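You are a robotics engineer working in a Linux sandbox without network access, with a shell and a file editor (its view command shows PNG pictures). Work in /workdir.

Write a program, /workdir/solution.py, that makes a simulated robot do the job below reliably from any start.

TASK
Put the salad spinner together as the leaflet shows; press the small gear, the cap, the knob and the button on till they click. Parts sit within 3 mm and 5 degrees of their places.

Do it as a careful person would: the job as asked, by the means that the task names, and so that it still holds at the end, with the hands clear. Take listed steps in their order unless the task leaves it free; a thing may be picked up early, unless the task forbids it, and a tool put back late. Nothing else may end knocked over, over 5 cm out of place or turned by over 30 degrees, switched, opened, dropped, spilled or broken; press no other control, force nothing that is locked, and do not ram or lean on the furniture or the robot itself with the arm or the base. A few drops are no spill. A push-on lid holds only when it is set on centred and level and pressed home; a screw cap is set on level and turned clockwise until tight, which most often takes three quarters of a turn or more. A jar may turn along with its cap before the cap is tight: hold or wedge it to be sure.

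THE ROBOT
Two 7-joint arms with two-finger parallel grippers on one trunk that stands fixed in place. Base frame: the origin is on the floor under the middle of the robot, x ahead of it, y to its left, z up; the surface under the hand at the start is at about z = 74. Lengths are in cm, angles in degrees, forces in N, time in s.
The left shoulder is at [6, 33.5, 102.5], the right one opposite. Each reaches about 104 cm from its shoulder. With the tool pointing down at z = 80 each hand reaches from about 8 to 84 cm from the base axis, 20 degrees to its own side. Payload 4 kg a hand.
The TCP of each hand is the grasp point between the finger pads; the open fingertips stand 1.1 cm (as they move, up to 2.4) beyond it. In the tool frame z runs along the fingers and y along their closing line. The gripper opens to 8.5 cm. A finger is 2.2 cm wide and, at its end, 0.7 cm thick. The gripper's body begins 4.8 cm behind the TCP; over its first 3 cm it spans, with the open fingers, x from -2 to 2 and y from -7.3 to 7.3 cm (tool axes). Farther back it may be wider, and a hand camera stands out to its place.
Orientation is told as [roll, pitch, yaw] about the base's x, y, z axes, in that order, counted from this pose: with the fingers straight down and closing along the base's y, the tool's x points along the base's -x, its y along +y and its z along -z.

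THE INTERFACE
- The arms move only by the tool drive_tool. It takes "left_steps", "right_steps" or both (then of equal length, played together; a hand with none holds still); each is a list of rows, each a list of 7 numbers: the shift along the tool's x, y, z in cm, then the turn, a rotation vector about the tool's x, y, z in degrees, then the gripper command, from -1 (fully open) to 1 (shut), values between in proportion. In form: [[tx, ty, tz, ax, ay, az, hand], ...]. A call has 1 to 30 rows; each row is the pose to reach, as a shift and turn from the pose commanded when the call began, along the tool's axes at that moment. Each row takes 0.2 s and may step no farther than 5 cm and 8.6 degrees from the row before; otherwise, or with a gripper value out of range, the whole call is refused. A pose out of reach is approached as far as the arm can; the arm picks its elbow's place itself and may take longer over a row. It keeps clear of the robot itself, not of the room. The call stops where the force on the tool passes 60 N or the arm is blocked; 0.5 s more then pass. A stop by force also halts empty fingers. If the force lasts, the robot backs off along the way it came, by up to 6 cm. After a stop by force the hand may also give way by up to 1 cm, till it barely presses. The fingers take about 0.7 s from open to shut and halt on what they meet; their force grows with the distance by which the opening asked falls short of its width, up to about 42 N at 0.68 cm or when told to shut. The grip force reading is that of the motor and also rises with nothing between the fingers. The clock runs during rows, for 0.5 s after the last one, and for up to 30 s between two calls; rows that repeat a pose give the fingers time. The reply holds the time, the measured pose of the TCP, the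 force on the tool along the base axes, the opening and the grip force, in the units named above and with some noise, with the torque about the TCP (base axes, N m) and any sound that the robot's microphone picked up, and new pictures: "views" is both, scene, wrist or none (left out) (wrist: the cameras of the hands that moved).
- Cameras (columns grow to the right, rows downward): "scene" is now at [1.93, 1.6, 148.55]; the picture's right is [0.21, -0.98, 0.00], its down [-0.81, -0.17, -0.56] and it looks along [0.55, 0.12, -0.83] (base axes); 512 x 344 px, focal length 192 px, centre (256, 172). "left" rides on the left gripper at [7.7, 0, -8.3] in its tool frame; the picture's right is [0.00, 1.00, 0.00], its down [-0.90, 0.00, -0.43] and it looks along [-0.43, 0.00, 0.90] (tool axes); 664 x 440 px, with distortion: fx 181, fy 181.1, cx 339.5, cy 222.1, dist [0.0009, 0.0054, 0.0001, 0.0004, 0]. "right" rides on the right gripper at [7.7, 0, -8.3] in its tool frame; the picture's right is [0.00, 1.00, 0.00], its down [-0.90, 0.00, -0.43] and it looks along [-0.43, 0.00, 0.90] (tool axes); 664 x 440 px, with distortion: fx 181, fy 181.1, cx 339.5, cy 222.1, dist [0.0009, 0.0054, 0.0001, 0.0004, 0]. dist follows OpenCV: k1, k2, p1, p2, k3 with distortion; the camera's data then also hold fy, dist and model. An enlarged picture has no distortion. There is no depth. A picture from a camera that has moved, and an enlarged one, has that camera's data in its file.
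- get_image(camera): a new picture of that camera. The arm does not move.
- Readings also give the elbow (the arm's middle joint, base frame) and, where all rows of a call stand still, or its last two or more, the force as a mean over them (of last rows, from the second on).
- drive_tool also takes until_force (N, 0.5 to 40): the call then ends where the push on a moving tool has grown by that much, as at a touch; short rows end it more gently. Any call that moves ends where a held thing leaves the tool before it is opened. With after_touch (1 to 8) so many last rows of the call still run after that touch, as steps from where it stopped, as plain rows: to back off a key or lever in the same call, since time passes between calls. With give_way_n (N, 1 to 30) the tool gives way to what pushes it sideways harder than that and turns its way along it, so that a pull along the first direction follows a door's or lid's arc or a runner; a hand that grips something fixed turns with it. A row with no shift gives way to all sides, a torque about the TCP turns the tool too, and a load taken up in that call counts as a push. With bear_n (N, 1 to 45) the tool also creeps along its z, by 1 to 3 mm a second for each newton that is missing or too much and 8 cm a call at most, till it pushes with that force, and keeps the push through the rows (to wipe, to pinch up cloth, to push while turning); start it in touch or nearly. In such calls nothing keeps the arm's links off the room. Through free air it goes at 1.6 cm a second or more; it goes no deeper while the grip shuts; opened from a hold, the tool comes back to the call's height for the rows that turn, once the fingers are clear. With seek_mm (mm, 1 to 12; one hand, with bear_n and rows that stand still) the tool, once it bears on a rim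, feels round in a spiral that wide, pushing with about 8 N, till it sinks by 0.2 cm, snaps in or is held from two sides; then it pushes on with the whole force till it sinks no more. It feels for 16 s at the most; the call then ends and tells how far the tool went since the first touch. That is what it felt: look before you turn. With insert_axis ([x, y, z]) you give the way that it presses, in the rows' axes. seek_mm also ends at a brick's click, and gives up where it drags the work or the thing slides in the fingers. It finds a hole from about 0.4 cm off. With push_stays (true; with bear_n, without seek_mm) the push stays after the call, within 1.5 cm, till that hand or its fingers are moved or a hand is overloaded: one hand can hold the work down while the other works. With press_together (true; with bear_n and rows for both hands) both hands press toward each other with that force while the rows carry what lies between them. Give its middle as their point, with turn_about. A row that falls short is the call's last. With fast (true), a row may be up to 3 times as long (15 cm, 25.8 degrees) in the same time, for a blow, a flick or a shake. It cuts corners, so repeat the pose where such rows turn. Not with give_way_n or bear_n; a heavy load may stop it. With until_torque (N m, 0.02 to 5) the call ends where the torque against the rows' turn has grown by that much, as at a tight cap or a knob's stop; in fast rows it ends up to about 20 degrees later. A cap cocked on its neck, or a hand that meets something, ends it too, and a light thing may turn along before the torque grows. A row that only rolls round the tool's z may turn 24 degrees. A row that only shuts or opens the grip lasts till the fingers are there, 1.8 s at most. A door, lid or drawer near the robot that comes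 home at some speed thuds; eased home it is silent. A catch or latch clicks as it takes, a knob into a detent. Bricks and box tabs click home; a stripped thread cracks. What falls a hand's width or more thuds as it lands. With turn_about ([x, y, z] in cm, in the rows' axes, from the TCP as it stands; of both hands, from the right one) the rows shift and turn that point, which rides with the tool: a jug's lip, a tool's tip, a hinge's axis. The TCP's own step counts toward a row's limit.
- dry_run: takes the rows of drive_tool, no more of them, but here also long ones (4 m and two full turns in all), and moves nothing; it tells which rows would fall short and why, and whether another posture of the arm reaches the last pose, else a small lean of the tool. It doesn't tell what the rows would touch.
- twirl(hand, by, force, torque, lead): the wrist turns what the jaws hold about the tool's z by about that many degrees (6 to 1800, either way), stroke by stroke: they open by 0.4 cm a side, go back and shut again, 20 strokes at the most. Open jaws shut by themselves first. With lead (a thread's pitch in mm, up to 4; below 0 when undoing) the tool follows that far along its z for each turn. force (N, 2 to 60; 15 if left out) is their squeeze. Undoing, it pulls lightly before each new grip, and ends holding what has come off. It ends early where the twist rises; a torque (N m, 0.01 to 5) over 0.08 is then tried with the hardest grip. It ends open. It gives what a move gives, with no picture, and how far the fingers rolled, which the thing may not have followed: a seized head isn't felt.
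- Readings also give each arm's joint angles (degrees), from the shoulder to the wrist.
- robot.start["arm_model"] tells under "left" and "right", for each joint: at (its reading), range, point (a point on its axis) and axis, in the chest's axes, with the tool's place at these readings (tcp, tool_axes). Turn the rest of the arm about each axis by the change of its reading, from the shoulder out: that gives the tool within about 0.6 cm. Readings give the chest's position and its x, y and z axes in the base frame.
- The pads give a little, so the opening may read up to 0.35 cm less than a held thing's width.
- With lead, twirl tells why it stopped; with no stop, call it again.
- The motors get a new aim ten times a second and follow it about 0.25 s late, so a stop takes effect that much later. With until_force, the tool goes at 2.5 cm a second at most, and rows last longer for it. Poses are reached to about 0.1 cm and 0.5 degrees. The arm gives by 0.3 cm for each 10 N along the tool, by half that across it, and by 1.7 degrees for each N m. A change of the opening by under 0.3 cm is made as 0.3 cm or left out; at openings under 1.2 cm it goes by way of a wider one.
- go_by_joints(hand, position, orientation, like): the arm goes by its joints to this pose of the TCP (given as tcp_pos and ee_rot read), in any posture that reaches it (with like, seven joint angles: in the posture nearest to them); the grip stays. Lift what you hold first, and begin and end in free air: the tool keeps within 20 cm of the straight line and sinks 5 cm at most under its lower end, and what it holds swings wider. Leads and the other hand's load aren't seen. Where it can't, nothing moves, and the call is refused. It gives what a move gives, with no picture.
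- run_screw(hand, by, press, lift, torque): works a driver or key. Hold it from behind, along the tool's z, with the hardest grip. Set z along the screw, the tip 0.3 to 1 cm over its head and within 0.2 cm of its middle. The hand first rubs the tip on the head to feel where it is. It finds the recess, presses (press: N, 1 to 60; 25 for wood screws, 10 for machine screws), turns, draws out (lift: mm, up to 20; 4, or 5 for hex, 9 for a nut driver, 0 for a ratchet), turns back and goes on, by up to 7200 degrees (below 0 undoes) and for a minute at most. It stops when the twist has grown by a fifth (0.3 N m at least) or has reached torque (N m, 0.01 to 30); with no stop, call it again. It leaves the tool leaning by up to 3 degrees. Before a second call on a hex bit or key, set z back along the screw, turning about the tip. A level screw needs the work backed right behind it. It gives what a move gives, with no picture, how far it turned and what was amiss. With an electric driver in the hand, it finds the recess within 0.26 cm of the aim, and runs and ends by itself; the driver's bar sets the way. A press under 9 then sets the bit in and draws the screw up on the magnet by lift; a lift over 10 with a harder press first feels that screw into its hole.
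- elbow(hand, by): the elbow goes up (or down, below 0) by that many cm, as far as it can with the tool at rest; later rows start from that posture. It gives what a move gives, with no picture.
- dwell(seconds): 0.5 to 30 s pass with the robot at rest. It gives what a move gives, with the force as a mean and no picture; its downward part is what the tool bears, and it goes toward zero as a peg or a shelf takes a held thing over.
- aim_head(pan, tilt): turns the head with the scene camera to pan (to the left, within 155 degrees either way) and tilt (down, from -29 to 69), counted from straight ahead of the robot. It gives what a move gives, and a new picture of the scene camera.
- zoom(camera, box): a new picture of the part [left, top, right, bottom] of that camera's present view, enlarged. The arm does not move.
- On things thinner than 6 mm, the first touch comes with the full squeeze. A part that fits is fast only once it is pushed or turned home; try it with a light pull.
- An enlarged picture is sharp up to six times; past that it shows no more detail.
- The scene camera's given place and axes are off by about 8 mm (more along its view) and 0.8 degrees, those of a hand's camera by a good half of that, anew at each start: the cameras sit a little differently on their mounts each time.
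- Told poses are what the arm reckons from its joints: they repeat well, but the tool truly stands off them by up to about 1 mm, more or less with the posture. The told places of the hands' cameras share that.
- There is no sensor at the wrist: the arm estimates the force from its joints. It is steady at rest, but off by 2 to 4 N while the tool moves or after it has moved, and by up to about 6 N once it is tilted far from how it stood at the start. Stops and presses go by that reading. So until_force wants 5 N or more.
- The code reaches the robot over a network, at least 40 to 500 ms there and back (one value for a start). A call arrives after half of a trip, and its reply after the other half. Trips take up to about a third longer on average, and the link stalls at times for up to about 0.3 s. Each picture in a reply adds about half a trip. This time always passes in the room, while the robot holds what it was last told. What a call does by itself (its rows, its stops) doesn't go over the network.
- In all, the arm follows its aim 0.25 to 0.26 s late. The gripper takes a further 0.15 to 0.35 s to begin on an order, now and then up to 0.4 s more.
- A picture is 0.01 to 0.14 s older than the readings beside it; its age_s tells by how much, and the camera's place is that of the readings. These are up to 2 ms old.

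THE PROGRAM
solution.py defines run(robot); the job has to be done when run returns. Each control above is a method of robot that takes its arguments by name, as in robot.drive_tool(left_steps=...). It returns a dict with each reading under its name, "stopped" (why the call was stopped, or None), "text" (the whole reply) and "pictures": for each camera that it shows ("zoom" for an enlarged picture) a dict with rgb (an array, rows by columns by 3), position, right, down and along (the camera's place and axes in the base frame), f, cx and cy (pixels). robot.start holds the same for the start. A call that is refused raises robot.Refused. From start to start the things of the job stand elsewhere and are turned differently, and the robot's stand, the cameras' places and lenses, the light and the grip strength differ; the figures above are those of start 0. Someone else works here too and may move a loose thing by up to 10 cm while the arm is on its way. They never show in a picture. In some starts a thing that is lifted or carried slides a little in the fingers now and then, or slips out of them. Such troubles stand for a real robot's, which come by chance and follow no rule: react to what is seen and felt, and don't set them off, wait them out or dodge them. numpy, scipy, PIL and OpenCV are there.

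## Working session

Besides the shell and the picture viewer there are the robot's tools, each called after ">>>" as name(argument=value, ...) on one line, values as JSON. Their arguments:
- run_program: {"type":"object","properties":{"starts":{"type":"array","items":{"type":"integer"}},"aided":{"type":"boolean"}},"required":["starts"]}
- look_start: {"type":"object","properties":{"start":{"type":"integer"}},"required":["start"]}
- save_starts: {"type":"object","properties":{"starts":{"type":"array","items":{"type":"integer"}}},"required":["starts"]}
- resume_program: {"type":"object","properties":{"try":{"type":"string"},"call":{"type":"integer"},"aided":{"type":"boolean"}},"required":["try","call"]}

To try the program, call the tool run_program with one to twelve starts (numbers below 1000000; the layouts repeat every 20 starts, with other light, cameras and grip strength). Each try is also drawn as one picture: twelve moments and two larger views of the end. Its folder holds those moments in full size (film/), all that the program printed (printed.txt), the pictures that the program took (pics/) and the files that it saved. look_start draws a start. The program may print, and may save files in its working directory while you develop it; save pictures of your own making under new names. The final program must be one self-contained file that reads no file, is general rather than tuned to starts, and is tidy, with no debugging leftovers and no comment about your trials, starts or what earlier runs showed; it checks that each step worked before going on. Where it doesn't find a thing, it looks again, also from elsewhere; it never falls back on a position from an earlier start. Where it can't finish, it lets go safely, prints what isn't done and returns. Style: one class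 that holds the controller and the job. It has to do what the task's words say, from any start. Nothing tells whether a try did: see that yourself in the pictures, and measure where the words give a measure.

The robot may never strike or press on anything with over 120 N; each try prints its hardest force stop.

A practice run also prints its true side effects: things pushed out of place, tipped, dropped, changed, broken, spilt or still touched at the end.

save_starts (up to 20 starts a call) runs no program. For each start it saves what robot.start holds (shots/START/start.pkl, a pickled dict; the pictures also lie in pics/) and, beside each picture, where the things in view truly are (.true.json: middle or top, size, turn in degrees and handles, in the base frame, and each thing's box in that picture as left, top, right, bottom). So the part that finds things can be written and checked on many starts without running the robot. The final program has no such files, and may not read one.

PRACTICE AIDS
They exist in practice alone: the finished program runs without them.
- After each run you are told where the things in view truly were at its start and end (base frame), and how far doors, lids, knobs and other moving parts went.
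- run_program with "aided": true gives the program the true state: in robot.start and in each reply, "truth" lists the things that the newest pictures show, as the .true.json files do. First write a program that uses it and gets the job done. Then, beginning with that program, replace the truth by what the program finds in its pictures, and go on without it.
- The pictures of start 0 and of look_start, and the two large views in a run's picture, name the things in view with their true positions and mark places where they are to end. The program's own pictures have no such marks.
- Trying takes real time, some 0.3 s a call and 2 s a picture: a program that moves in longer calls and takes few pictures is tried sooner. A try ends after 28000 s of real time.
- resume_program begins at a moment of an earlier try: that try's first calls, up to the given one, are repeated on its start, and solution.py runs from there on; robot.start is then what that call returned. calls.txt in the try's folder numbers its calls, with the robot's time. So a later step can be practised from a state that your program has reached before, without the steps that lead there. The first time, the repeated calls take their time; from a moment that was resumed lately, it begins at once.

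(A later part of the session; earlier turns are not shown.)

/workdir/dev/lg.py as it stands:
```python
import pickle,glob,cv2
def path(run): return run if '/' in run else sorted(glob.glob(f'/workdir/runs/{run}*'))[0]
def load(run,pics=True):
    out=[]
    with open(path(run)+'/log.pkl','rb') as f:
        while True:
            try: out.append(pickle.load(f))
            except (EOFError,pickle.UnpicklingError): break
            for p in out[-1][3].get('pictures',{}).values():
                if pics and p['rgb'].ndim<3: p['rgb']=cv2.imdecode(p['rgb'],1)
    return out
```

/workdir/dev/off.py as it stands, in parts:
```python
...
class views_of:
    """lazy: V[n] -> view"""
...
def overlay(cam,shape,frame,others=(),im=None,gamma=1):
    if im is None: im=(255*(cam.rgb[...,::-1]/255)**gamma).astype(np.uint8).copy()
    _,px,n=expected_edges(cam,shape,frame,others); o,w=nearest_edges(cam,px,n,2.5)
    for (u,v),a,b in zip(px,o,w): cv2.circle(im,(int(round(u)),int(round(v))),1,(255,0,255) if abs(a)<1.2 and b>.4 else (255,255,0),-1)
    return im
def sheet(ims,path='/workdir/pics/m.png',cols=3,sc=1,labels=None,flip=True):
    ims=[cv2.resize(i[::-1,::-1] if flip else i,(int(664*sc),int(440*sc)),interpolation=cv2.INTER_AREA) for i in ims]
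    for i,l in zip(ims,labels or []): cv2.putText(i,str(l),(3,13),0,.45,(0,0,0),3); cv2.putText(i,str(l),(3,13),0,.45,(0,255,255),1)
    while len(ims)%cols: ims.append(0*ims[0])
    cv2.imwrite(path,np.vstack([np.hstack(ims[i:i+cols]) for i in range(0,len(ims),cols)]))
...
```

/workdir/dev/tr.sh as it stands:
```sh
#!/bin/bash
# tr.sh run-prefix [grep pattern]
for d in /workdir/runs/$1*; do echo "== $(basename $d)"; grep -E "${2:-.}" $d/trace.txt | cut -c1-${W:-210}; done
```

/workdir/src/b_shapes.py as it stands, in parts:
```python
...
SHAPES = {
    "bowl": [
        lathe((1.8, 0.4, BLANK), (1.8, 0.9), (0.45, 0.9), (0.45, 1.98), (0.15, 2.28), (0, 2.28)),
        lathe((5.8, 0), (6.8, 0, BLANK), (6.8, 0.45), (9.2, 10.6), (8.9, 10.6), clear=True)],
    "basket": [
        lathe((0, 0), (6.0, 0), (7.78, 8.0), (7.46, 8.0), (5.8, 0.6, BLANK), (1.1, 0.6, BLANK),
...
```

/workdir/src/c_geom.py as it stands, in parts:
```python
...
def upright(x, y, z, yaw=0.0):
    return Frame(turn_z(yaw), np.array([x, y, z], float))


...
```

>>> run_program(starts=[111,107,113,101,102,105,108,119], aided=true)

```text
start 111: the program ran to its end; ended at 974 s after 491 calls; force stops 0; side effects: none; picture: runs/015_start111/film.png
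truly, at the start (base frame, cm): spinner bowl middle [53.6, -1.5, 79.3], turned -175.0 degrees; spinner basket middle [33.2, 8.7, 79.7], turned -170.0 degrees; basket cover middle [55.1, 20.1, 74.7], turned -93.0 degrees; spinner lid middle [56.8, -37.8, 75.9], turned -179.0 degrees; large gear middle [40.1, -42.0, 75.8], turned 67.0 degrees; small gear middle [40.8, -20.3, 75.7], turned 36.0 degrees; gear cap middle [29.7, -25.1, 75.4], turned -120.0 degrees; crank knob middle [27.9, -34.2, 75.4], turned 133.0 degrees; brake button middle [26.8, -30.6, 75.0], turned -87.0 degrees; spinner leaflet middle [76.9, 2.6, 87.3], turned -91.0 degrees; prep board middle [35.5, -31.2, 74.3], turned -88.0 degrees
truly, at the end (base frame, cm): spinner bowl middle [53.7, -1.4, 79.3], turned -175.0 degrees; spinner basket middle [53.7, -1.5, 80.7], turned 154.0 degrees; basket cover middle [53.7, -1.4, 83.8], turned -161.0 degrees; spinner lid middle [53.8, -1.4, 85.8], turned 170.0 degrees; large gear middle [48.9, -0.5, 86.1], turned 109.0 degrees; small gear middle [53.7, -1.5, 86.0], turned 86.0 degrees; gear cap middle [48.8, -0.5, 87.6], turned -68.0 degrees; crank knob middle [48.0, 2.0, 87.5], turned -29.0 degrees; brake button middle [59.2, -2.4, 86.1], turned 171.0 degrees; checked tea towel middle [66.7, 48.5, 76.4], its own corners [[70.4, 43.4, 74.1], [54.6, 50.2, 74.1], [59.3, 41.8, 74.1], [85.3, 54.9, 74.1]], 17% lying open; prep board middle [35.5, -31.2, 74.3], turned -88.0 degrees
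Trying again: the lid is no longer where it was
The salad spinner is assembled.

start 107: the program ran to its end; ended at 925 s after 498 calls; force stops 0; side effects: none; picture: runs/015_start107/film.png
truly, at the start (base frame, cm): spinner bowl middle [50.8, 10.3, 79.3], turned 175.0 degrees; spinner basket middle [28.4, 25.4, 79.7], turned -109.0 degrees; basket cover middle [51.9, 38.2, 74.7], turned -85.0 degrees; spinner lid middle [50.2, -13.6, 75.9], turned -94.0 degrees; large gear middle [33.6, -24.0, 75.8], turned -14.0 degrees; small gear middle [22.2, -7.9, 75.4], turned -34.0 degrees; gear cap middle [23.7, -24.7, 75.4], turned 104.0 degrees; crank knob middle [35.6, 1.3, 75.0], turned -110.0 degrees; brake button middle [26.1, -1.7, 75.0], turned 179.0 degrees; spinner leaflet middle [72.9, 3.6, 87.3], turned -91.0 degrees; prep board middle [29.5, -16.5, 74.3], turned -90.0 degrees
truly, at the end (base frame, cm): spinner bowl middle [50.8, 10.2, 79.3], turned 175.0 degrees; spinner basket middle [50.8, 10.2, 80.7], turned -151.0 degrees; basket cover middle [50.8, 10.2, 83.8], turned -157.0 degrees; spinner lid middle [50.7, 10.2, 85.8], turned -118.0 degrees; large gear middle [48.4, 5.8, 86.1], turned -178.0 degrees; small gear middle [50.8, 10.2, 86.0], turned 31.0 degrees; crank knob middle [45.7, 5.7, 87.5], turned 107.0 degrees; brake button middle [53.3, 15.1, 86.1], turned -16.0 degrees; checked tea towel middle [61.7, 63.5, 76.4], its own corners [[65.4, 58.4, 74.1], [49.6, 65.2, 74.1], [54.3, 56.8, 74.1], [80.3, 69.9, 74.1]], 17% lying open
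The salad spinner is assembled.

start 113: the program ran to its end; ended at 763 s after 392 calls; force stops 0; side effects: none; picture: runs/015_start113/film.png
truly, at the start (base frame, cm): spinner bowl middle [51.6, 22.5, 79.3], turned 3.0 degrees; spinner basket middle [32.5, 46.1, 79.7], turned 52.0 degrees; basket cover middle [53.6, 45.8, 74.7], turned -176.0 degrees; spinner lid middle [60.0, -17.9, 75.9], turned -64.0 degrees; large gear middle [35.7, -24.5, 75.8], turned -111.0 degrees; small gear middle [37.5, -2.8, 75.7], turned -94.0 degrees; gear cap middle [28.6, -2.6, 75.4], turned 46.0 degrees; crank knob middle [37.0, -9.3, 76.4], turned -94.0 degrees; brake button middle [28.8, -6.7, 75.8], turned -76.0 degrees; prep board middle [33.9, -11.6, 74.3], turned -94.0 degrees; spinner leaflet middle [75.5, 20.1, 87.3], turned -88.0 degrees
truly, at the end (base frame, cm): spinner bowl middle [45.2, 16.5, 79.3], turned 1.0 degrees; spinner basket middle [45.2, 16.6, 80.7], turned -31.0 degrees; basket cover middle [45.1, 16.6, 83.8], turned 101.0 degrees; spinner lid middle [45.2, 16.6, 85.8], turned 84.0 degrees; large gear middle [45.7, 21.6, 86.1], turned 24.0 degrees; small gear middle [45.2, 16.6, 86.0], turned -42.0 degrees; gear cap middle [45.7, 21.5, 87.6], turned 41.0 degrees; crank knob middle [48.1, 22.6, 87.5], turned -138.0 degrees; brake button middle [44.7, 11.1, 86.1], turned -60.0 degrees; checked tea towel middle [66.7, 68.5, 76.4], its own corners [[70.3, 63.5, 74.1], [54.6, 70.3, 74.1], [59.2, 61.8, 74.1], [85.3, 75.0, 74.1]], 17% lying open
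The salad spinner is assembled.

start 101: the program ran to its end; ended at 897 s after 425 calls; force stops 0; side effects: none; picture: runs/015_start101/film.png
truly, at the start (base frame, cm): spinner bowl middle [56.0, 18.4, 79.3], turned -3.0 degrees; spinner basket middle [45.7, 41.2, 79.7], turned 79.0 degrees; basket cover middle [65.0, 38.5, 74.7], turned -90.0 degrees; spinner lid middle [64.0, -9.0, 75.9], turned -90.0 degrees; large gear middle [46.4, -23.1, 75.8], turned -34.0 degrees; small gear middle [50.0, 1.7, 75.4], turned -106.0 degrees; gear cap middle [46.1, -9.1, 75.4], turned 155.0 degrees; crank knob middle [50.0, -4.7, 75.7], turned -177.0 degrees; brake button middle [40.9, -11.7, 75.8], turned 163.0 degrees; prep board middle [43.8, -11.5, 74.3], turned -92.0 degrees; spinner leaflet middle [86.0, 12.0, 87.3], turned -87.0 degrees
truly, at the end (base frame, cm): spinner bowl middle [56.1, 18.4, 79.3], turned -3.0 degrees; spinner basket middle [56.1, 18.3, 80.7], turned 18.0 degrees; basket cover middle [56.1, 18.3, 83.8], turned -151.0 degrees; spinner lid middle [56.1, 18.4, 85.8], turned -121.0 degrees; large gear middle [53.4, 14.1, 86.1], turned 180.0 degrees; small gear middle [56.1, 18.3, 86.0], turned -91.0 degrees; gear cap middle [53.5, 14.1, 87.6], turned 103.0 degrees; crank knob middle [50.8, 14.1, 87.5], turned -112.0 degrees; brake button middle [58.9, 23.1, 86.1], turned 166.0 degrees; checked tea towel middle [76.7, 68.5, 76.4], its own corners [[80.4, 63.4, 74.1], [64.6, 70.2, 74.1], [69.3, 61.8, 74.1], [95.3, 74.9, 74.1]], 17% lying open
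The salad spinner is assembled.

start 102: the program ran to its end; ended at 1105 s after 557 calls; force stops 0; side effects: none; picture: runs/015_start102/film.png
truly, at the start (base frame, cm): spinner bowl middle [55.3, 12.9, 79.3], turned -98.0 degrees; spinner basket middle [40.2, 35.7, 79.7], turned -74.0 degrees; basket cover middle [60.5, 39.6, 74.7], turned -180.0 degrees; spinner lid middle [65.7, -17.4, 75.9], turned -94.0 degrees; large gear middle [39.8, -23.4, 75.8], turned 147.0 degrees; small gear middle [40.2, -8.0, 75.7], turned 50.0 degrees; gear cap middle [33.5, -15.2, 75.2], turned -155.0 degrees; crank knob middle [50.9, -2.2, 75.0], turned -146.0 degrees; brake button middle [42.5, -13.8, 75.8], turned -98.0 degrees; prep board middle [40.6, -17.9, 74.3], turned -86.0 degrees; spinner leaflet middle [81.5, 18.6, 87.3], turned -91.0 degrees
truly, at the end (base frame, cm): spinner bowl middle [55.4, 12.8, 79.3], turned -98.0 degrees; spinner basket middle [55.4, 12.8, 80.7], turned -142.0 degrees; basket cover middle [55.5, 12.8, 83.8], turned 113.0 degrees; spinner lid middle [55.5, 12.9, 85.8], turned -48.0 degrees; large gear middle [58.9, 9.1, 86.1], turned -108.0 degrees; small gear middle [55.4, 12.8, 86.0], turned 42.0 degrees; gear cap middle [58.8, 9.2, 87.6], turned -97.0 degrees; crank knob middle [58.0, 6.6, 87.5], turned 53.0 degrees; brake button middle [51.8, 16.9, 86.1], turned -102.0 degrees; checked tea towel middle [71.7, 63.5, 76.4], its own corners [[75.3, 58.5, 74.1], [59.6, 65.3, 74.1], [64.2, 56.8, 74.1], [90.3, 70.0, 74.1]], 17% lying open
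Trying again: a pose was out of reach
Trying again: a pose was out of reach
The salad spinner is assembled.

start 105: the program ran to its end; ended at 765 s after 312 calls; force stops 0; side effects: none; picture: runs/015_start105/film.png
truly, at the start (base frame, cm): spinner bowl middle [54.0, -3.9, 79.3], turned -104.0 degrees; spinner basket middle [38.7, 19.2, 79.7], turned -89.0 degrees; basket cover middle [59.8, 19.8, 74.7], turned -89.0 degrees; spinner lid middle [68.5, -38.6, 75.9], turned -107.0 degrees; large gear middle [41.6, -43.5, 75.8], turned -147.0 degrees; small gear middle [46.9, -18.5, 75.4], turned -108.0 degrees; gear cap middle [40.1, -18.4, 75.2], turned -146.0 degrees; crank knob middle [32.9, -21.7, 75.0], turned 180.0 degrees; brake button middle [46.4, -29.6, 75.8], turned -165.0 degrees; prep board middle [40.9, -31.6, 74.3], turned -88.0 degrees; spinner leaflet middle [82.0, -0.4, 87.3], turned -87.0 degrees
truly, at the end (base frame, cm): spinner bowl middle [54.1, -3.9, 79.3], turned -104.0 degrees; spinner basket middle [54.1, -3.8, 80.7], turned -142.0 degrees; basket cover middle [54.2, -3.8, 83.8], turned -158.0 degrees; spinner lid middle [54.1, -3.9, 85.8], turned 61.0 degrees; large gear middle [41.6, -43.5, 75.8], turned -147.0 degrees; small gear middle [46.9, -18.5, 75.4], turned -108.0 degrees; gear cap middle [40.1, -18.4, 75.2], turned -146.0 degrees; crank knob middle [32.9, -21.7, 75.0], turned 180.0 degrees; brake button middle [46.4, -29.6, 75.8], turned -165.0 degrees; prep board middle [40.9, -31.6, 74.3], turned -88.0 degrees; checked tea towel middle [71.7, 48.5, 76.4], its own corners [[75.4, 43.5, 74.1], [59.6, 50.3, 74.1], [64.2, 41.8, 74.1], [90.3, 55.0, 74.1]], 17% lying open
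Trying again: the fingers met something beside the small gear
Trying again: there is no way to take the small gear
Trying again: there is no way to take the small gear
Trying again: there is no way to take the small gear
Trying again: there is no way to take the small gear
Trying again: there is no way to take the small gear
Trying again: there is no way to take the small gear
Trying again: there is no way to take the small gear
Trying again: there is no way to take the small gear
Trying again: there is no way to take the small gear
Trying again: there is no way to take the small gear
Trying again: there is no way to take the small gear
Trying again: there is no way to take the small gear
Trying again: there is no way to take the small gear
Not done: small gear, large gear, cap, knob, button

start 108: the program ran to its end; ended at 1508 s after 698 calls; force stops 0; side effects: none; picture: runs/015_start108/film.png
truly, at the start (base frame, cm): spinner bowl middle [60.0, 1.2, 79.3], turned -102.0 degrees; spinner basket middle [36.5, 18.4, 79.7], turned 111.0 degrees; basket cover middle [56.6, 24.3, 74.7], turned -93.0 degrees; spinner lid middle [60.6, -22.9, 75.9], turned -88.0 degrees; large gear middle [42.4, -34.1, 75.8], turned 150.0 degrees; small gear middle [37.2, -11.3, 75.1], turned 136.0 degrees; gear cap middle [40.7, -18.1, 75.4], turned 29.0 degrees; crank knob middle [33.6, -15.0, 75.7], turned -21.0 degrees; brake button middle [38.4, -23.0, 75.8], turned -63.0 degrees; prep board middle [39.6, -26.5, 74.3], turned -90.0 degrees
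truly, at the end (base frame, cm): spinner bowl middle [60.1, 1.3, 79.3], turned -102.0 degrees; spinner basket middle [60.2, 1.2, 80.7], turned 65.0 degrees; basket cover middle [60.1, 1.3, 83.8], turned -140.0 degrees; spinner lid middle [60.2, 1.3, 85.8], turned 91.0 degrees; large gear middle [60.1, 6.4, 86.1], turned 31.0 degrees; small gear middle [60.2, 1.2, 86.0], turned -86.0 degrees; gear cap middle [60.0, 6.3, 87.6], turned 22.0 degrees; crank knob middle [62.4, 7.7, 87.5], turned -89.0 degrees; brake button middle [60.3, -4.2, 86.1], turned 75.0 degrees; checked tea towel middle [71.7, 53.5, 76.4], its own corners [[75.3, 48.5, 74.1], [59.6, 55.3, 74.1], [64.2, 46.8, 74.1], [90.3, 60.0, 74.1]], 17% lying open; prep board middle [39.6, -26.5, 74.3], turned -90.0 degrees
Trying again: a move was stopped: stopped in row 5 (left hand): the held thing left the tool; the commanded pose is now the measured one
Trying again: a move was stopped: stopped in row 1 (left hand): the held thing left the tool; the commanded pose is now the measured one
Trying again: the button did not go down onto its seat
Trying again: a move was stopped: stopped in row 10 (left hand): the held thing left the tool; the commanded pose is now the measured one
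Trying again: a move was stopped: stopped in row 9 (right hand): the held thing left the tool; the commanded pose is now the measured one
The salad spinner is assembled.

start 119: the program ran to its end; ended at 1026 s after 537 calls; force stops 0; side effects: none; picture: runs/015_start119/film.png
truly, at the start (base frame, cm): spinner bowl middle [43.2, 4.8, 79.3], turned 12.0 degrees; spinner basket middle [30.8, 34.3, 79.7], turned 18.0 degrees; basket cover middle [50.4, 29.9, 74.7], turned -90.0 degrees; spinner lid middle [58.6, -28.7, 75.9], turned -66.0 degrees; large gear middle [31.1, -27.7, 75.8], turned 90.0 degrees; small gear middle [22.4, -28.1, 75.4], turned 61.0 degrees; gear cap middle [33.6, -12.6, 75.4], turned -27.0 degrees; crank knob middle [31.2, -17.5, 75.7], turned -62.0 degrees; brake button middle [36.1, -16.8, 75.8], turned -20.0 degrees; prep board middle [29.8, -22.9, 74.3], turned -91.0 degrees; spinner leaflet middle [72.5, 7.1, 87.3], turned -86.0 degrees
truly, at the end (base frame, cm): spinner bowl middle [43.3, 4.9, 79.3], turned 12.0 degrees; spinner basket middle [43.4, 4.9, 80.7], turned -65.0 degrees; basket cover middle [43.3, 4.8, 83.8], turned -157.0 degrees; spinner lid middle [43.4, 4.8, 85.8], turned 77.0 degrees; large gear middle [44.5, 9.7, 86.1], turned 17.0 degrees; small gear middle [43.4, 4.9, 86.0], turned -60.0 degrees; gear cap middle [44.5, 9.7, 87.6], turned 52.0 degrees; crank knob middle [47.1, 10.5, 87.5], turned 34.0 degrees; brake button middle [42.1, -0.5, 86.1], turned 33.0 degrees; checked tea towel middle [61.7, 58.5, 76.4], its own corners [[65.3, 53.5, 74.1], [49.6, 60.3, 74.1], [54.2, 51.8, 74.1], [80.3, 65.0, 74.1]], 17% lying open
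Trying again: a pose was out of reach
Trying again: there is no way to take the small gear
Trying again: there is no way to take the small gear
Trying again: there is no way to take the small gear
Trying again: there is no way to take the small gear
Trying again: the hand could not be drawn back
While freeing the hand: the hand could not be drawn back
The salad spinner is assembled.
```

```bash
cd /workdir; W=200 dev/tr.sh 015_start105 'small gear|feel|MISHAP' | sed -n '1p;8,22p'; W=200 dev/tr.sh 015_start102 'MISHAP|plan'; W=200 dev/tr.sh 015_start119 'MISHAP|plan|_pose small'; W=200 dev/tr.sh 015_start108 'MISHAP|plan|scan|held'; W=200 dev/tr.sh 015_start107 'cap'
```

```text
== 015_start105
160 r STEP small gear t 320.5
165 r   ends small gear 0.50
165 r search_pose small gear [ 46.72 -18.78  74.46] t23.5 y-1 sup 0.77 85/101 st0.01 err [0.08 0.04 0.02] T24 
172 r plan small gear seat pick [  48.  -18.   78.   16.    5. -265.] put [ 54.  -3.  89.   0. -12. -58.] tips [0.   0.   1.18] p-12 h0.70 o0.5 2.9s 1 dry
181 r here small gear [ 46.68 -18.79  74.45] t23.8 y-1 sup 0.92 97/105 st0.00 err [0.05 0.04 0.01] T24 d [0.01 0.04 0.02] w 2.35
184 r feel left 1.07 F [-1.8, 0.6, 2.3] 
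185 r MISHAP RuntimeError: the fingers met something beside the small gear @ ['bring', 'bring', 'pick'] [15.1, 47.4, -8.3, 84.5, 6.8, 65.7, -110.5]
187 r STEP small gear t 392.8
192 r   ends small gear 0.47
192 r either_end small gear [ 46.71 -18.78  74.44] t23.8 y-1 sup 0.79 140/169 st0.01 err [0.07 0.05 0.  ] T24 
194 r MISHAP RuntimeError: there is no way to take the small gear @ ['bring', 'bring', 'choose', 'choose'] [-12.2, 40.4, -52.3, 83.1, 32.6, 72.4, 73.0]
196 r STEP small gear t 417.6
202 l   ends small gear 0.22
202 l either_end small gear [ 46.6  -18.95  74.32] t21.8 y-1 sup 0.39 82/139 st0.01 err [-0.07 -0.14 -0.11] T24 
202 l   ends small gear 0.44
== 015_start102
70 l plan basket seat pick [ 40.  36.  85.  -0.   0. 135.] put [55. 13. 86.  0.  0. 67.] tips [0.  0.  8.4] p0 h1.50 o1.2 0.6s 1 dry
104 l plan cover seat pick [ 61.  40.  77.  -0.   0. 135.] put [55. 13. 86.  0.  0. 67.] tips [0.   0.   0.42] p0 h0.90 o1.2 0.6s 1 dry
141 r plan lid seat pick [  65.  -23.   78.    0.    0. -214.] put [  59.    9.   88.    0.    0. -167.] tips [5.   0.   1.35] p0 h1.50 o1.2 0.8s 1 dry
179 l plan small gear seat pick [40. -8. 78.  0.  0. 75.] put [55. 13. 88.  0.  0. 67.] tips [0.   0.   0.95] p0 h0.95 o1.2 1.0s 1 dry
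264 l plan large gear seat pick [ 41. -21.  78.  -0.   0. 101.] put [ 59.   9.  88.   0.   0. 208.] tips [0.   0.   0.95] p0 h0.80 o1.2 1.5s 1 dry
301 l plan cap seat pick [ 33. -15.  77.  -0. -30.   4.] put [59.  9. 89.  0.  0. 65.] tips [0.   0.   0.25] p0 h1.10 o1.2 0.5s 1 dry
346 l plan knob stage t10 pick [ 51.  -2.  77.   0. -15. 124.] put [ 38.   6.  76.   0.  65. 196.] tips [ 0.31 -0.46  1.21] p75 h1.50 o1.2 6.4s 3 dry
360 l MISHAP RuntimeError: a pose was out of reach @ ['bring', 'bring', 'put_down', 'travel', 'go'] [93.9, 57.3, 17.1, 122.8, 76.7, 51.4, -175.0]
379 l plan knob stage t10 pick [ 51.  -2.  77.   0. -15. 124.] put [ 38.   6.  76.  -0.  65. 196.] tips [ 0.31 -0.46  1.21] p75 h1.50 o1.2 3.8s 3 dry
393 l MISHAP RuntimeError: a pose was out of reach @ ['bring', 'bring', 'put_down', 'travel', 'go'] [93.4, 57.1, 16.5, 122.9, 77.2, 51.3, -175.5]
412 r plan knob stage t0 pick [  51.   -3.   77.    0.  -25. -236.] put [ 63. -10.  76.  -0.  65. -66.] tips [ 0.22 -0.33  1.15] p65 h1.50 o1.2 3.6s 3 dry
439 r plan knob seat pick [ 62.  -8.  77.   0.  -0. -99.] put [ 58.   7.  89.   0.   0. -82.] tips [0.  0.  0.8] p0 h1.50 o1.2 0.7s 1 dry
490 l plan button seat pick [ 43. -14.  78.  -0.   0.  75.] put [52. 17. 88.  0.  0. 70.] tips [0.   0.   0.88] p0 h1.05 o1.2 0.4s 1 dry
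== 015_start119
57 l MISHAP RuntimeError: a pose was out of reach @ ['bring', 'bring', 'locate', 'measure', 'views_of', 'travel', 'go'] [-42.5, -23.6, -21.7, 133.3, -9.0, 69.2, 112.2]
65 l plan basket seat pick [ 31.  34.  85.  -0.  -0. 135.] put [43.  5. 86.  0.  0. 52.] tips [0.  0.  8.4] p0 h1.50 o1.2 0.5s 1 dry
101 l plan cover seat pick [ 50.  30.  77.   0.  -0. 120.] put [43.  5. 86.  0.  0. 52.] tips [0.   0.   0.42] p0 h0.90 o1.2 0.5s 1 dry
139 r plan lid seat pick [  60.  -33.   78.   -0.   -0. -186.] put [ 44.  10.  88.   0.   0. -44.] tips [5.   0.   1.35] p0 h1.50 o1.2 0.7s 1 dry
176 l search_pose small gear [ 22.82 -28.14  74.41] t22.8 y-0 sup 0.80 93/113 st0.01 err [ 0.02 -0.02 -0.02] T23 
182 l MISHAP RuntimeError: there is no way to take the small gear @ ['bring', 'bring', 'choose', 'choose'] [39.0, 53.0, -56.6, 61.2, 42.5, 84.5, 72.3]
192 l MISHAP RuntimeError: there is no way to take the small gear @ ['bring', 'bring', 'choose', 'choose'] [38.7, 53.6, -57.7, 60.8, 43.0, 85.2, 72.8]
201 l MISHAP RuntimeError: there is no way to take the small gear @ ['bring', 'bring', 'choose', 'choose'] [38.9, 52.4, -55.6, 61.7, 41.1, 83.5, 73.2]
211 l MISHAP RuntimeError: there is no way to take the small gear @ ['bring', 'bring', 'choose', 'choose'] [41.5, 50.3, -47.7, 60.7, 35.1, 82.1, 76.8]
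222 r plan small gear stage t0 pick [  22.  -28.   78.    0.  -22. -181.] put [ 53. -14.  77.  -0. -45.  -3.] tips [-0.7   0.01  1.73] p-45 h0.85 o1.2 3.0s 3 dry
252 r plan small gear seat pick [  54.  -14.   77.    0.   -0. -107.] put [ 43.   5.  88.   0.   0. -44.] tips [0.   0.   0.95] p0 h0.95 o1.2 0.4s 1 dry
300 r plan large gear seat pick [  31.  -27.   78.   -0.  -12. -105.] put [  45.   10.   88.    0.  -12. -179.] tips [0.   0.   1.18] p-12 h0.55 o1.2 0.6s 1 dry
346 r plan cap seat pick [ 33. -13.  77.  -0.   0. -90.] put [ 44.  10.  89.   0.   0. -12.] tips [0.   0.   0.25] p0 h1.10 o1.2 1.4s 1 dry
392 r plan knob stage t0 pick [ 31. -17.  78.   0. -25. -59.] put [ 55. -16.  76.   0.  65. -68.] tips [-0.24  0.32  1.15] p65 h1.50 o1.2 3.6s 3 dry
412 r MISHAP RuntimeError: the hand could not be drawn back @ ['bring', 'bring', 'rest'] [-174.9, -62.4, -141.2, 66.1, -72.8, 117.8, 146.4]
422 r plan knob seat pick [  54.  -14.   77.   -0.    0. -104.] put [47. 10. 89.  0.  0.  7.] tips [0.  0.  0.8] p0 h1.50 o1.2 0.6s 1 dry
466 r plan button seat pick [  36.  -17.   78.    0.    0. -105.] put [ 42.  -0.  88.   0.   0. -47.] tips [0.   0.   0.88] p0 h1.05 o1.2 0.6s 1 dry
== 015_start108
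10 r scan lid [[60.0, -23.5, 74.0]] [60.6, -22.9, 75.9]
30 l scan cover [[58.8, 24.0, 74.0]] [56.6, 24.3, 74.7]
54 l plan basket seat pick [ 37.  18.  85.  -0.   0. 105.] put [60.  1. 86.  0.  0. 59.] tips [0.  0.  8.4] p0 h1.50 o1.2 0.6s 1 dry
69 l held basket [60.15  1.5  78.78] t0.3 y-46 sup 0.85 142/167 st0.00 err [ 0.14  0.17 -0.02] T0 d [-0.    0.08 -0.02] w 1.0
85 l plan cover seat pick [ 57.  25.  77.  -0.  -0. 120.] put [60.  1. 86.  0.  0. 59.] tips [0.   0.   0.42] p0 h0.90 o1.2 0.6s 1 dry
101 l MISHAP RuntimeError: a move was stopped: stopped in row 5 (left hand): the held thing left the tool; the commanded pose is now the measured one @ ['bring', 'bring', 'pick', 'go'] [-4.7, 46.5, -2
112 l plan cover seat pick [ 57.  25.  77.  -0.   0. 135.] put [60.  1. 86.  0.  0. 59.] tips [0.   0.   0.42] p0 h0.90 o1.2 0.6s 1 dry
126 l MISHAP RuntimeError: a move was stopped: stopped in row 1 (left hand): the held thing left the tool; the commanded pose is now the measured one @ ['bring', 'bring', 'set_on', 'travel', 'go'] [-9
137 l plan cover seat pick [ 57.  25.  77.  -0.  -0. 105.] put [60.  1. 86.  0.  0. 59.] tips [0.   0.   0.42] p0 h0.90 o1.2 0.6s 1 dry
155 l held cover [60.02  1.21 88.91] t0.2 y-45 sup 0.82 120/146 st0.00 err [0.12 0.11 0.01] T0 d [ 0.07  0.09 -0.09] w 3.0
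173 r plan lid seat pick [  61.  -28.   78.   -0.    0. -208.] put [ 60.   6.  88.   0.   0. -27.] tips [5.   0.   1.35] p0 h1.50 o1.2 0.9s 1 dry
191 r held lid [60.13  0.89 86.65] t0.5 y92 sup 0.79 223/283 st0.00 err [ 0.13 -0.23  0.  ] T1 d [ 0.   -0.09  1.54] w 1.19
223 r plan small gear stage t20 pick [  38.  -10.   77.   -0.  -13. -132.] put [ 56. -23.  77.  -0.  65. -77.] tips [0.36 0.42 2.05] p85 h0.85 o1.2 4.2s 3 dry
238 r held small gear [ 56.   -22.43  77.34] t20.5 y52 sup 0.84 59/71 st0.00 err [ 0.01 -0.17  0.03] T21 d [-0.03 -0.03 -0.13] w 1.89
251 r plan small gear seat pick [  56.  -22.   77.    0.   -0. -120.] put [ 60.   1.  88.   0.   0. -57.] tips [0.   0.   0.95] p0 h0.95 o1.2 1.2s 1 dry
266 r held small gear [60.02  0.99 88.97] t0.5 y63 sup 0.77 62/80 st0.00 err [ 0.03 -0.22  0.02] T1 d [ 0.01 -0.05  0.02] w 1.89
297 r plan large gear seat pick [ 42. -34.  78.  -0.  -0. -75.] put [  60.    6.   88.    0.    0. -193.] tips [0.   0.   0.95] p0 h0.80 o1.2 0.9s 1 dry
311 r held large gear [60.12  6.05 90.05] t0.9 y32 sup 0.69 77/112 st0.00 err [ 0.12 -0.13  0.  ] T0 d [0.11 0.09 0.02] w 2.67
332 r plan cap seat pick [  41.  -18.   77.   -0.   -0. -105.] put [  60.    6.   90.    0.    0. -114.] tips [0.   0.   0.25] p0 h1.10 o1.2 1.2s 1 dry
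347 r held cap [60.08  6.09 90.24] t0.4 y-9 sup 0.77 76/98 st0.00 err [ 0.08 -0.2  -0.01] T0 d [-0.04  0.16 -0.03] w 2.16
369 r plan knob stage t0 pick [  34.  -15.   78.    0.  -25. -109.] put [ 54. -28.  76.  -0.  65. -81.] tips [0.11 0.38 1.15] p65 h1.50 o1.2 3.3s 3 dry
384 r held knob [ 53.98 -25.97  77.03] t0.3 y25 sup 0.88 69/79 st0.00 err [-0.02 -0.18  0.03] T0 d [ 0.08 -0.04 -0.07] w 2.08
398 r plan knob seat pick [  54.  -26.   77.    0.   12. -125.] put [  62.    7.   89.    0.   12. -144.] tips [0.   0.   1.03] p12 h1.50 o1.2 0.7s 1 dry
416 r held knob [62.48  7.6  89.71] t0.4 y6 sup 0.73 53/73 st0.00 err [ 0.09 -0.21  0.01] T1 d [ 0.05  0.06 -0.01] w 2.08
422 r held knob [62.3   7.56 88.85] t1.6 y6 sup 0.72 55/76 st0.00 err [ 0.13 -0.11  0.05] T1 d [-0.02 -0.03 -0.  ] w 2.08
455 l plan button seat pick [ 39. -23.  78.  -0.   0.  75.] put [60. -4. 88.  0.  0. 55.] tips [0.   0.   0.88] p0 h1.05 o1.2 1.4s 1 dry
471 l held button [60.   -3.98 88.2 ] t0.1 y-20 sup 0.89 45/51 st0.00 err [ 0.09  0.12 -0.1 ] T0 d [-0.05  0.01 -0.16] w 1.97
480 l held button [59.87 -3.98 86.97] t0.3 y-20 sup 0.90 46/51 st0.00 err [ 0.17  0.12 -0.13] T1 d [0.01 0.03 0.09] w 1.97
489 l held button [59.88 -3.99 87.06] t0.1 y-20 sup 0.91 46/50 st0.00 err [ 0.08  0.11 -0.14] T1 d [ 0.05 -0.01 -0.01] w 1.97
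498 l held button [60.04 -3.8  86.99] t0.2 y-20 sup 0.91 47/51 st0.00 err [ 0.14  0.2  -0.11] T1 d [-0.04  0.01  0.03] w 1.97
505 l held button [59.75 -3.86 87.05] t0.3 y-20 sup 0.91 47/52 st0.00 err [ 0.14  0.14 -0.15] T0 d [-0.01 -0.    0.  ] w 1.97
511 l held button [59.84 -4.21 87.06] t0.5 y-20 sup 0.93 49/53 st0.00 err [ 0.15  0.19 -0.14] T1 d [ 0.03 -0.04  0.02] w 1.97
517 l MISHAP RuntimeError: the button did not go down onto its seat @ ['bring', 'bring', 'set_on'] [22.9, 60.4, -39.7, 42.2, 33.9, 85.8, 76.7]
520 l held button [ 38.59 -22.78  77.5 ] t0.0 y-0 sup 0.93 46/50 st0.00 err [ 0.19  0.12 -0.1 ] T0 d [-0.03  0.02 -0.03] w 1.97
533 l plan button seat pick [ 39. -23.  78.   0.   0.  60.] put [60. -4. 88.  0.  0. 55.] tips [0.   0.   0.88] p0 h1.05 o1.2 0.5s 1 dry
549 l MISHAP RuntimeError: a move was stopped: stopped in row 10 (left hand): the held thing left the tool; the commanded pose is now the measured one @ ['bring', 'bring', 'set_on', 'travel', 'go'] [2
561 r scan button [[49.3, -17.4, 74.0]] [49.1, -17.2, 75.1]
570 r plan button stage t90 pick [ 49. -16.  77.   0. -25. -77.] put [ 58. -24.  76.  -0.  65. -78.] tips [-0.17 -0.18  1.54] p155 h1.25 o1.2 5.1s 3 dry
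584 r held button [ 58.32 -23.11  78.  ] t89.7 y13 sup 0.89 108/122 st0.00 err [ 0.08 -0.14 -0.09] T90 d [-0.01  0.02 -0.08] w 1.97
599 r plan button stage t20 pick [ 58. -22.  77.   0.  -5. -77.] put [ 52. -19.  76.  -0.  65. -71.] tips [0.48 0.51 1.25] p85 h1.50 o1.2 4.6s 3 dry
611 r held button [ 52.15 -18.43  77.24] t20.8 y61 sup 0.82 48/59 st0.00 err [-0.01 -0.08 -0.13] T21 d [ 0.02 -0.   -0.04] w 2.0
624 r plan button seat pick [  52.  -19.   77.   -0.   -0. -105.] put [ 60.  -4.  88.   0.   0. -62.] tips [0.   0.   0.88] p0 h1.05 o1.2 1.8s 1 dry
639 r MISHAP RuntimeError: a move was stopped: stopped in row 9 (right hand): the held thing left the tool; the commanded pose is now the measured one @ ['bring', 'bring', 'set_on', 'travel', 'go'] [3
650 r scan button [[71.5, -18.6, 74.0]] [71.5, -18.4, 75.1]
657 r plan button seat pick [  71.  -19.   78.   -1.   24. -165.] put [ 61.  -5.  89.   0.  24. -62.] tips [0.   0.   1.33] p24 h0.60 o1.2 1.7s 1 dry
672 r held button [60.3  -4.54 88.04] t0.3 y103 sup 0.71 38/54 st0.00 err [ 0.11 -0.14  0.04] T0 d [-0.18  0.06 -0.  ] w 1.97
== 015_start107
8 r survey lid:1/3.1 cover:1/1.5 baske:3/3.1 bowl:2/1.9 knob:1/2.3 butto:1/2.3 cap:1/2.4 large:1/2.4 small:2/2.3 leaf 62.0
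265 l STEP cap t 479.7
271 l   ends cap 0.41
271 l search_pose cap [ 23.61 -24.7   74.64] t0.1 y0 sup 0.88 115/127 st0.02 err [-0.09 -0.   -0.01] T0 
272 l plan cap seat pick [ 24. -25.  77.   0.   0.  60.] put [48.  6. 89.  0.  0. 57.] tips [0.   0.   0.25] p0 h1.10 o1.2 1.0s 1 dry
282 l here cap [ 23.64 -24.67  74.64] t0.0 y0 sup 0.80 103/129 st0.00 err [-0.06  0.03 -0.01] T0 d [-0.04 -0.01  0.  ] w 3.4
291 l held cap [48.12  6.07 90.35] t0.3 y-3 sup 0.76 80/105 st0.00 err [-0.08 -0.03 -0.1 ] T0 d [-0.04  0.05  0.  ] w 2.16
304 l   ends cap 0.61
304 l either_end cap [48.29  5.8  86.84] t0.2 y-3 sup 0.77 165/202 st0.02 err [-0.1   0.01 -0.11] T0 
304 l seated? cap [-0.02 -0.07  0.15] tilt 0.2
316 l press cap 6 11 16 19* 23 -1
```

```bash
cd /workdir; W=170 dev/tr.sh 015_start108 'feel|spinner|base sound' | awk '$1>400 && $1<516'; cat > dev/lk.py <<'E'
import sys,lg,numpy as np
run,a,b=sys.argv[1],int(sys.argv[2]),int(sys.argv[3])
for n,name,kw,r in lg.load(run,pics=False):
    if a<=n<=b and 'left_tcp_pos' in r:
        h=kw.get('hand') or ('left' if 'left_steps' in kw else 'right')
        t=r['text']; i=t.find('out of reach')
        print(n,name[:5],len(kw.get(h+'_steps',[])),kw.get('until_force',''),r[h+'_tcp_pos'],r[h+'_ee_rot'],'F',r[h+'_force'],'J',np.round(r[h+'_joint angles']).astype(int).tolist(),'el',np.round(r[h+'_elbow']).astype(int).tolist(),(r.get('stopped') or '')[:50],t[i+50:i+130].split('\n')[0] if i>0 else '')
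E
cd dev; python3 lk.py 015_start119 398 416; python3 lk.py 015_start105 178 186
```

```text
402 r   base sound True 0.63 402/627 [60.23  1.16 83.85]
402 r   base sound True 0.71 116/160 [60.17  6.19 84.98]
411 r feel left 0.10 F [0.6, 1.1, 0.7] 
417 r   spinner 0.81/190 [-0.03 -0.03 -0.04]
419 r feel left 1.71 F [-0.1, 0.8, -0.8] 
420 r feel left 1.68 F [1.2, 1.8, -1.4] 
423 r   spinner 0.82/189 [-0.02 -0.01 -0.03]
428 r feel left 0.60 F [0.1, 0.2, -0.2] 
441 l feel left 0.72 F [0.4, -0.1, 0.1] 
460 l   base sound True 0.80 764/944 [60.26  1.48 83.79]
460 l   base sound True 0.81 621/754 [60.26  1.48 83.79]
467 l feel left 0.08 F [-0.8, -0.6, -0.4] 
472 l   spinner 0.82/283 [-0.03  0.01  0.02]
477 l feel left 1.27 F [0.1, 1.1, 1.3] 
478 l feel left 1.26 F [0.3, 0.8, 0.9] 
481 l   spinner 0.86/249 [-0.03  0.01  0.01]
486 l feel left 1.16 F [-0.7, 1.1, 0.0] 
487 l feel left 1.17 F [-0.5, 0.2, 0.7] 
490 l   spinner 0.87/250 [-0.03 -0.02  0.01]
495 l feel left 1.20 F [-0.1, 0.0, 0.8] 
496 l feel left 1.20 F [0.6, 0.1, -0.2] 
499 l   spinner 0.85/260 [-0.02 -0.01 -0.  ]
502 l feel left 1.16 F [-1.6, 0.1, 0.0] 
503 l feel left 1.16 F [-0.9, 0.2, 0.2] 
506 l   spinner 0.86/252 [-0.02  0.02  0.01]
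508 l feel left 1.17 F [-0.9, 0.5, 0.9] 
509 l feel left 1.17 F [-1.1, 0.2, 0.5] 
512 l   spinner 0.87/250 [ 0.   -0.02  0.02]
515 l feel left 1.13 F [-1.4, 0.9, 0.2] 
398 drive 1 10 [30.21, -16.63, 78.97] [0.3, -24.5, -59.1] F [-0.9, -0.2, -0.9] J [-92, -43, -131, 128, -16, 28, 90] el [6, -4, 133]  
399 drive 7 8 [30.6, -17.3, 77.54] [-0.1, -25.0, -58.9] F [-0.9, 0.2, 0.8] J [-94, -45, -133, 129, -17, 25, 91] el [7, -3, 132]  
400 drive 3  [30.62, -17.18, 77.56] [-0.1, -25.0, -58.9] F [-0.8, 0.0, 0.5] J [-94, -45, -133, 129, -17, 25, 90] el [7, -3, 132]  
401 drive 5  [30.63, -17.18, 80.57] [0.0, -25.0, -59.0] F [-0.9, -0.2, -1.4] J [-91, -42, -128, 128, -14, 30, 90] el [5, -5, 134]  
402 drive 16  [54.73, -15.78, 83.52] [0.7, 64.9, -67.3] F [-1.8, 0.8, 0.5] J [-175, -70, -148, 70, -71, 109, 154] el [45, -28, 117]  
403 drive 5 14 [54.7, -15.64, 79.07] [-0.5, 65.0, -68.3] F [-0.6, 1.3, 0.4] J [-176, -75, -148, 69, -72, 107, 156] el [46, -28, 113]  
405 drive 1 10 [54.78, -15.76, 78.79] [0.6, 64.8, -67.3] F [-0.6, 1.3, 1.0] J [-176, -75, -148, 68, -72, 107, 156] el [46, -28, 113]  
406 drive 14 6 [54.85, -15.69, 76.3] [1.7, 64.8, -66.2] F [-0.9, 0.1, 0.7] J [-176, -78, -148, 67, -74, 106, 158] el [47, -28, 111] stopped in row 13 (right hand): the force on the t 
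407 drive 1  [54.83, -15.7, 76.41] [1.2, 64.3, -66.6] F [-1.3, 0.3, 0.4] J [-176, -77, -148, 67, -73, 106, 158] el [47, -28, 112]  
408 drive 3  [54.84, -15.7, 76.42] [1.2, 64.3, -66.6] F [-1.2, 0.3, 0.7] J [-176, -77, -148, 67, -73, 106, 158] el [47, -28, 112]  
409 drive 4  [55.79, -18.19, 77.75] [1.3, 64.3, -66.6] F [-0.9, 1.7, 0.1] J [-175, -79, -140, 64, -78, 113, 157] el [47, -28, 110]  
410 drive 14  [55.77, -18.14, 91.97] [1.4, 64.0, -66.6] F [0.1, 1.2, 0.1] J [-175, -64, -142, 67, -72, 118, 149] el [44, -28, 121]  w 5 (row 5: joint 1, 6 at its end (1 is at the shoulder); short by 2.2 cm and 0.
411 drive 11  [56.09, -17.92, 92.84] [1.4, 64.1, -66.5] F [0.1, 1.7, 0.0] J [-175, -63, -142, 66, -72, 118, 148] el [44, -28, 121]  w 1 (row 1: joint 1, 6 at its end (1 is at the shoulder); short by 2.3 cm and 0.
412 drive 13  [56.47, -17.74, 93.53] [2.0, 63.4, -66.5] F [-0.9, 1.4, -0.5] J [-175, -62, -141, 66, -73, 118, 146] el [43, -28, 122]  w 1 (row 1: joint 1, 6 at its end (1 is at the shoulder); short by 2.0 cm and 0.
413 drive 9  [56.44, -17.64, 94.84] [2.1, 63.4, -66.5] F [0.3, 1.5, -0.5] J [-175, -61, -142, 66, -72, 118, 145] el [43, -28, 123]  w 1 (row 1: joint 1, 6 at its end (1 is at the shoulder); short by 2.2 cm and 0.
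414 drive 10  [56.85, -17.42, 95.76] [2.6, 62.8, -66.4] F [-0.4, 0.6, -0.4] J [-175, -60, -142, 66, -72, 118, 144] el [42, -28, 123]  w 1 (row 1: joint 1, 6 at its end (1 is at the shoulder); short by 2.4 cm and 0.
415 drive 12  [57.51, -17.22, 96.4] [2.6, 62.7, -66.5] F [-0.9, 1.2, -0.6] J [-175, -60, -142, 64, -73, 118, 142] el [42, -28, 123]  w 1 (row 1: joint 1, 6 at its end (1 is at the shoulder); short by 2.1 cm and 0.
416 drive 16  [60.56, -21.44, 96.44] [0.2, -0.2, -103.1] F [-1.1, -0.8, -0.2] J [-140, -52, -108, 67, -48, 90, 98] el [31, -10, 128]  
178 drive 23  [52.07, -11.54, 103.09] [10.6, -1.0, 166.1] F [-2.8, 1.8, 2.5] J [17, 37, -25, 62, 20, 93, -53] el [30, -26, 136]  
179 drive 11  [48.56, -17.81, 103.34] [16.6, 5.0, 95.7] F [-0.4, 0.5, 1.8] J [15, 34, -10, 65, 5, 99, -109] el [29, -27, 137]  
180 drive 23 14 [48.53, -17.8, 80.76] [16.4, 4.7, 95.6] F [0.3, 0.1, 4.3] J [15, 47, -8, 84, 6, 66, -110] el [36, -25, 131]  
182 drive 3 10 [48.08, -17.92, 79.29] [16.5, 4.7, 95.6] F [-1.6, 2.3, 1.3] J [15, 48, -9, 86, 7, 63, -111] el [37, -26, 131]  
183 drive 1 10 [48.1, -18.03, 79.33] [16.5, 5.2, 95.6] F [-1.4, 2.0, 0.1] J [15, 48, -8, 86, 7, 64, -111] el [36, -25, 130]  
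184 drive 6 8 [48.0, -17.97, 78.92] [16.0, 4.5, 95.0] F [-1.8, 0.6, 2.3] J [15, 48, -8, 87, 7, 62, -111] el [37, -26, 130] stopped in row 6 (right hand): the force on the to 
185 drive 2  [48.47, -17.85, 80.78] [16.4, 4.9, 95.6] F [-2.7, 0.7, 3.1] J [15, 47, -8, 84, 7, 66, -110] el [36, -26, 131]  
186 drive 11  [41.81, -20.28, 108.07] [16.5, 5.3, 95.6] F [-1.8, 0.7, 0.5] J [14, 23, -9, 74, 3, 100, -108] el [22, -30, 141]  
```

```bash
cd /workdir/dev; W=200 ./tr.sh 015_start108 'fit_large lid|fit_large large' | tail -7; cat > t16.py <<'E'
exec(open('off.py').read())
V=views_of('015_start108'); ns=[n for n in V if 455<n<473 or 533<n<540]; print(ns)
ims=[]
for n in ns:
    v=V[n]; T=v.truth['spinner lid']; print(n,T['centre'],T['yaw'])
    ims.append(overlay(v,SHAPES['lid'],upright(60.26,1.48,83.79,86),gamma=.7))
sheet(ims[:2]+ims[-3:-2]+ims[-1:],cols=2,sc=.95,labels=ns[:2]+ns[-3:-2]+ns[-1:])
E
timeout 200 python3 t16.py
```

```text
321 r fit_large large gear [60.1   6.1  84.99] t0.4 y32 sup 0.71 127/160 st0.01 err [ 0.11 -0.21  0.04] T0 
337 r fit_large large gear [60.13  6.12 84.97] t0.1 y32 sup 0.76 147/188 st0.01 err [ 0.13 -0.19  0.02] T0 
402 r fit_large large gear [60.17  6.19 84.98] t0.3 y31 sup 0.71 116/160 st0.01 err [ 0.07 -0.1   0.03] T0 
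460 l fit_large lid [60.26  1.48 83.79] t0.2 y87 sup 0.81 621/754 st0.01 err [ 0.15  0.17 -0.06] T0 
538 l fit_large lid [60.25  1.44 83.78] t0.2 y91 sup 0.88 659/745 st0.01 err [ 0.15  0.14 -0.07] T0 
629 r fit_large lid [60.25  1.13 83.86] t0.1 y95 sup 0.75 476/609 st0.02 err [ 0.15 -0.17  0.01] T0 
662 r fit_large lid [60.23  1.13 83.85] t0.1 y91 sup 0.82 588/704 st0.01 err [ 0.13 -0.17  0.  ] T0 
[457, 460, 465, 471, 472, 535, 538]
457 [60.1, 1.3, 85.8] 91.0
460 [60.1, 1.3, 85.8] 91.0
465 [60.1, 1.3, 85.8] 91.0
471 [60.1, 1.3, 85.8] 91.0
472 [60.1, 1.3, 85.8] 91.0
535 [60.1, 1.3, 85.8] 91.0
538 [60.1, 1.3, 85.8] 91.0
```

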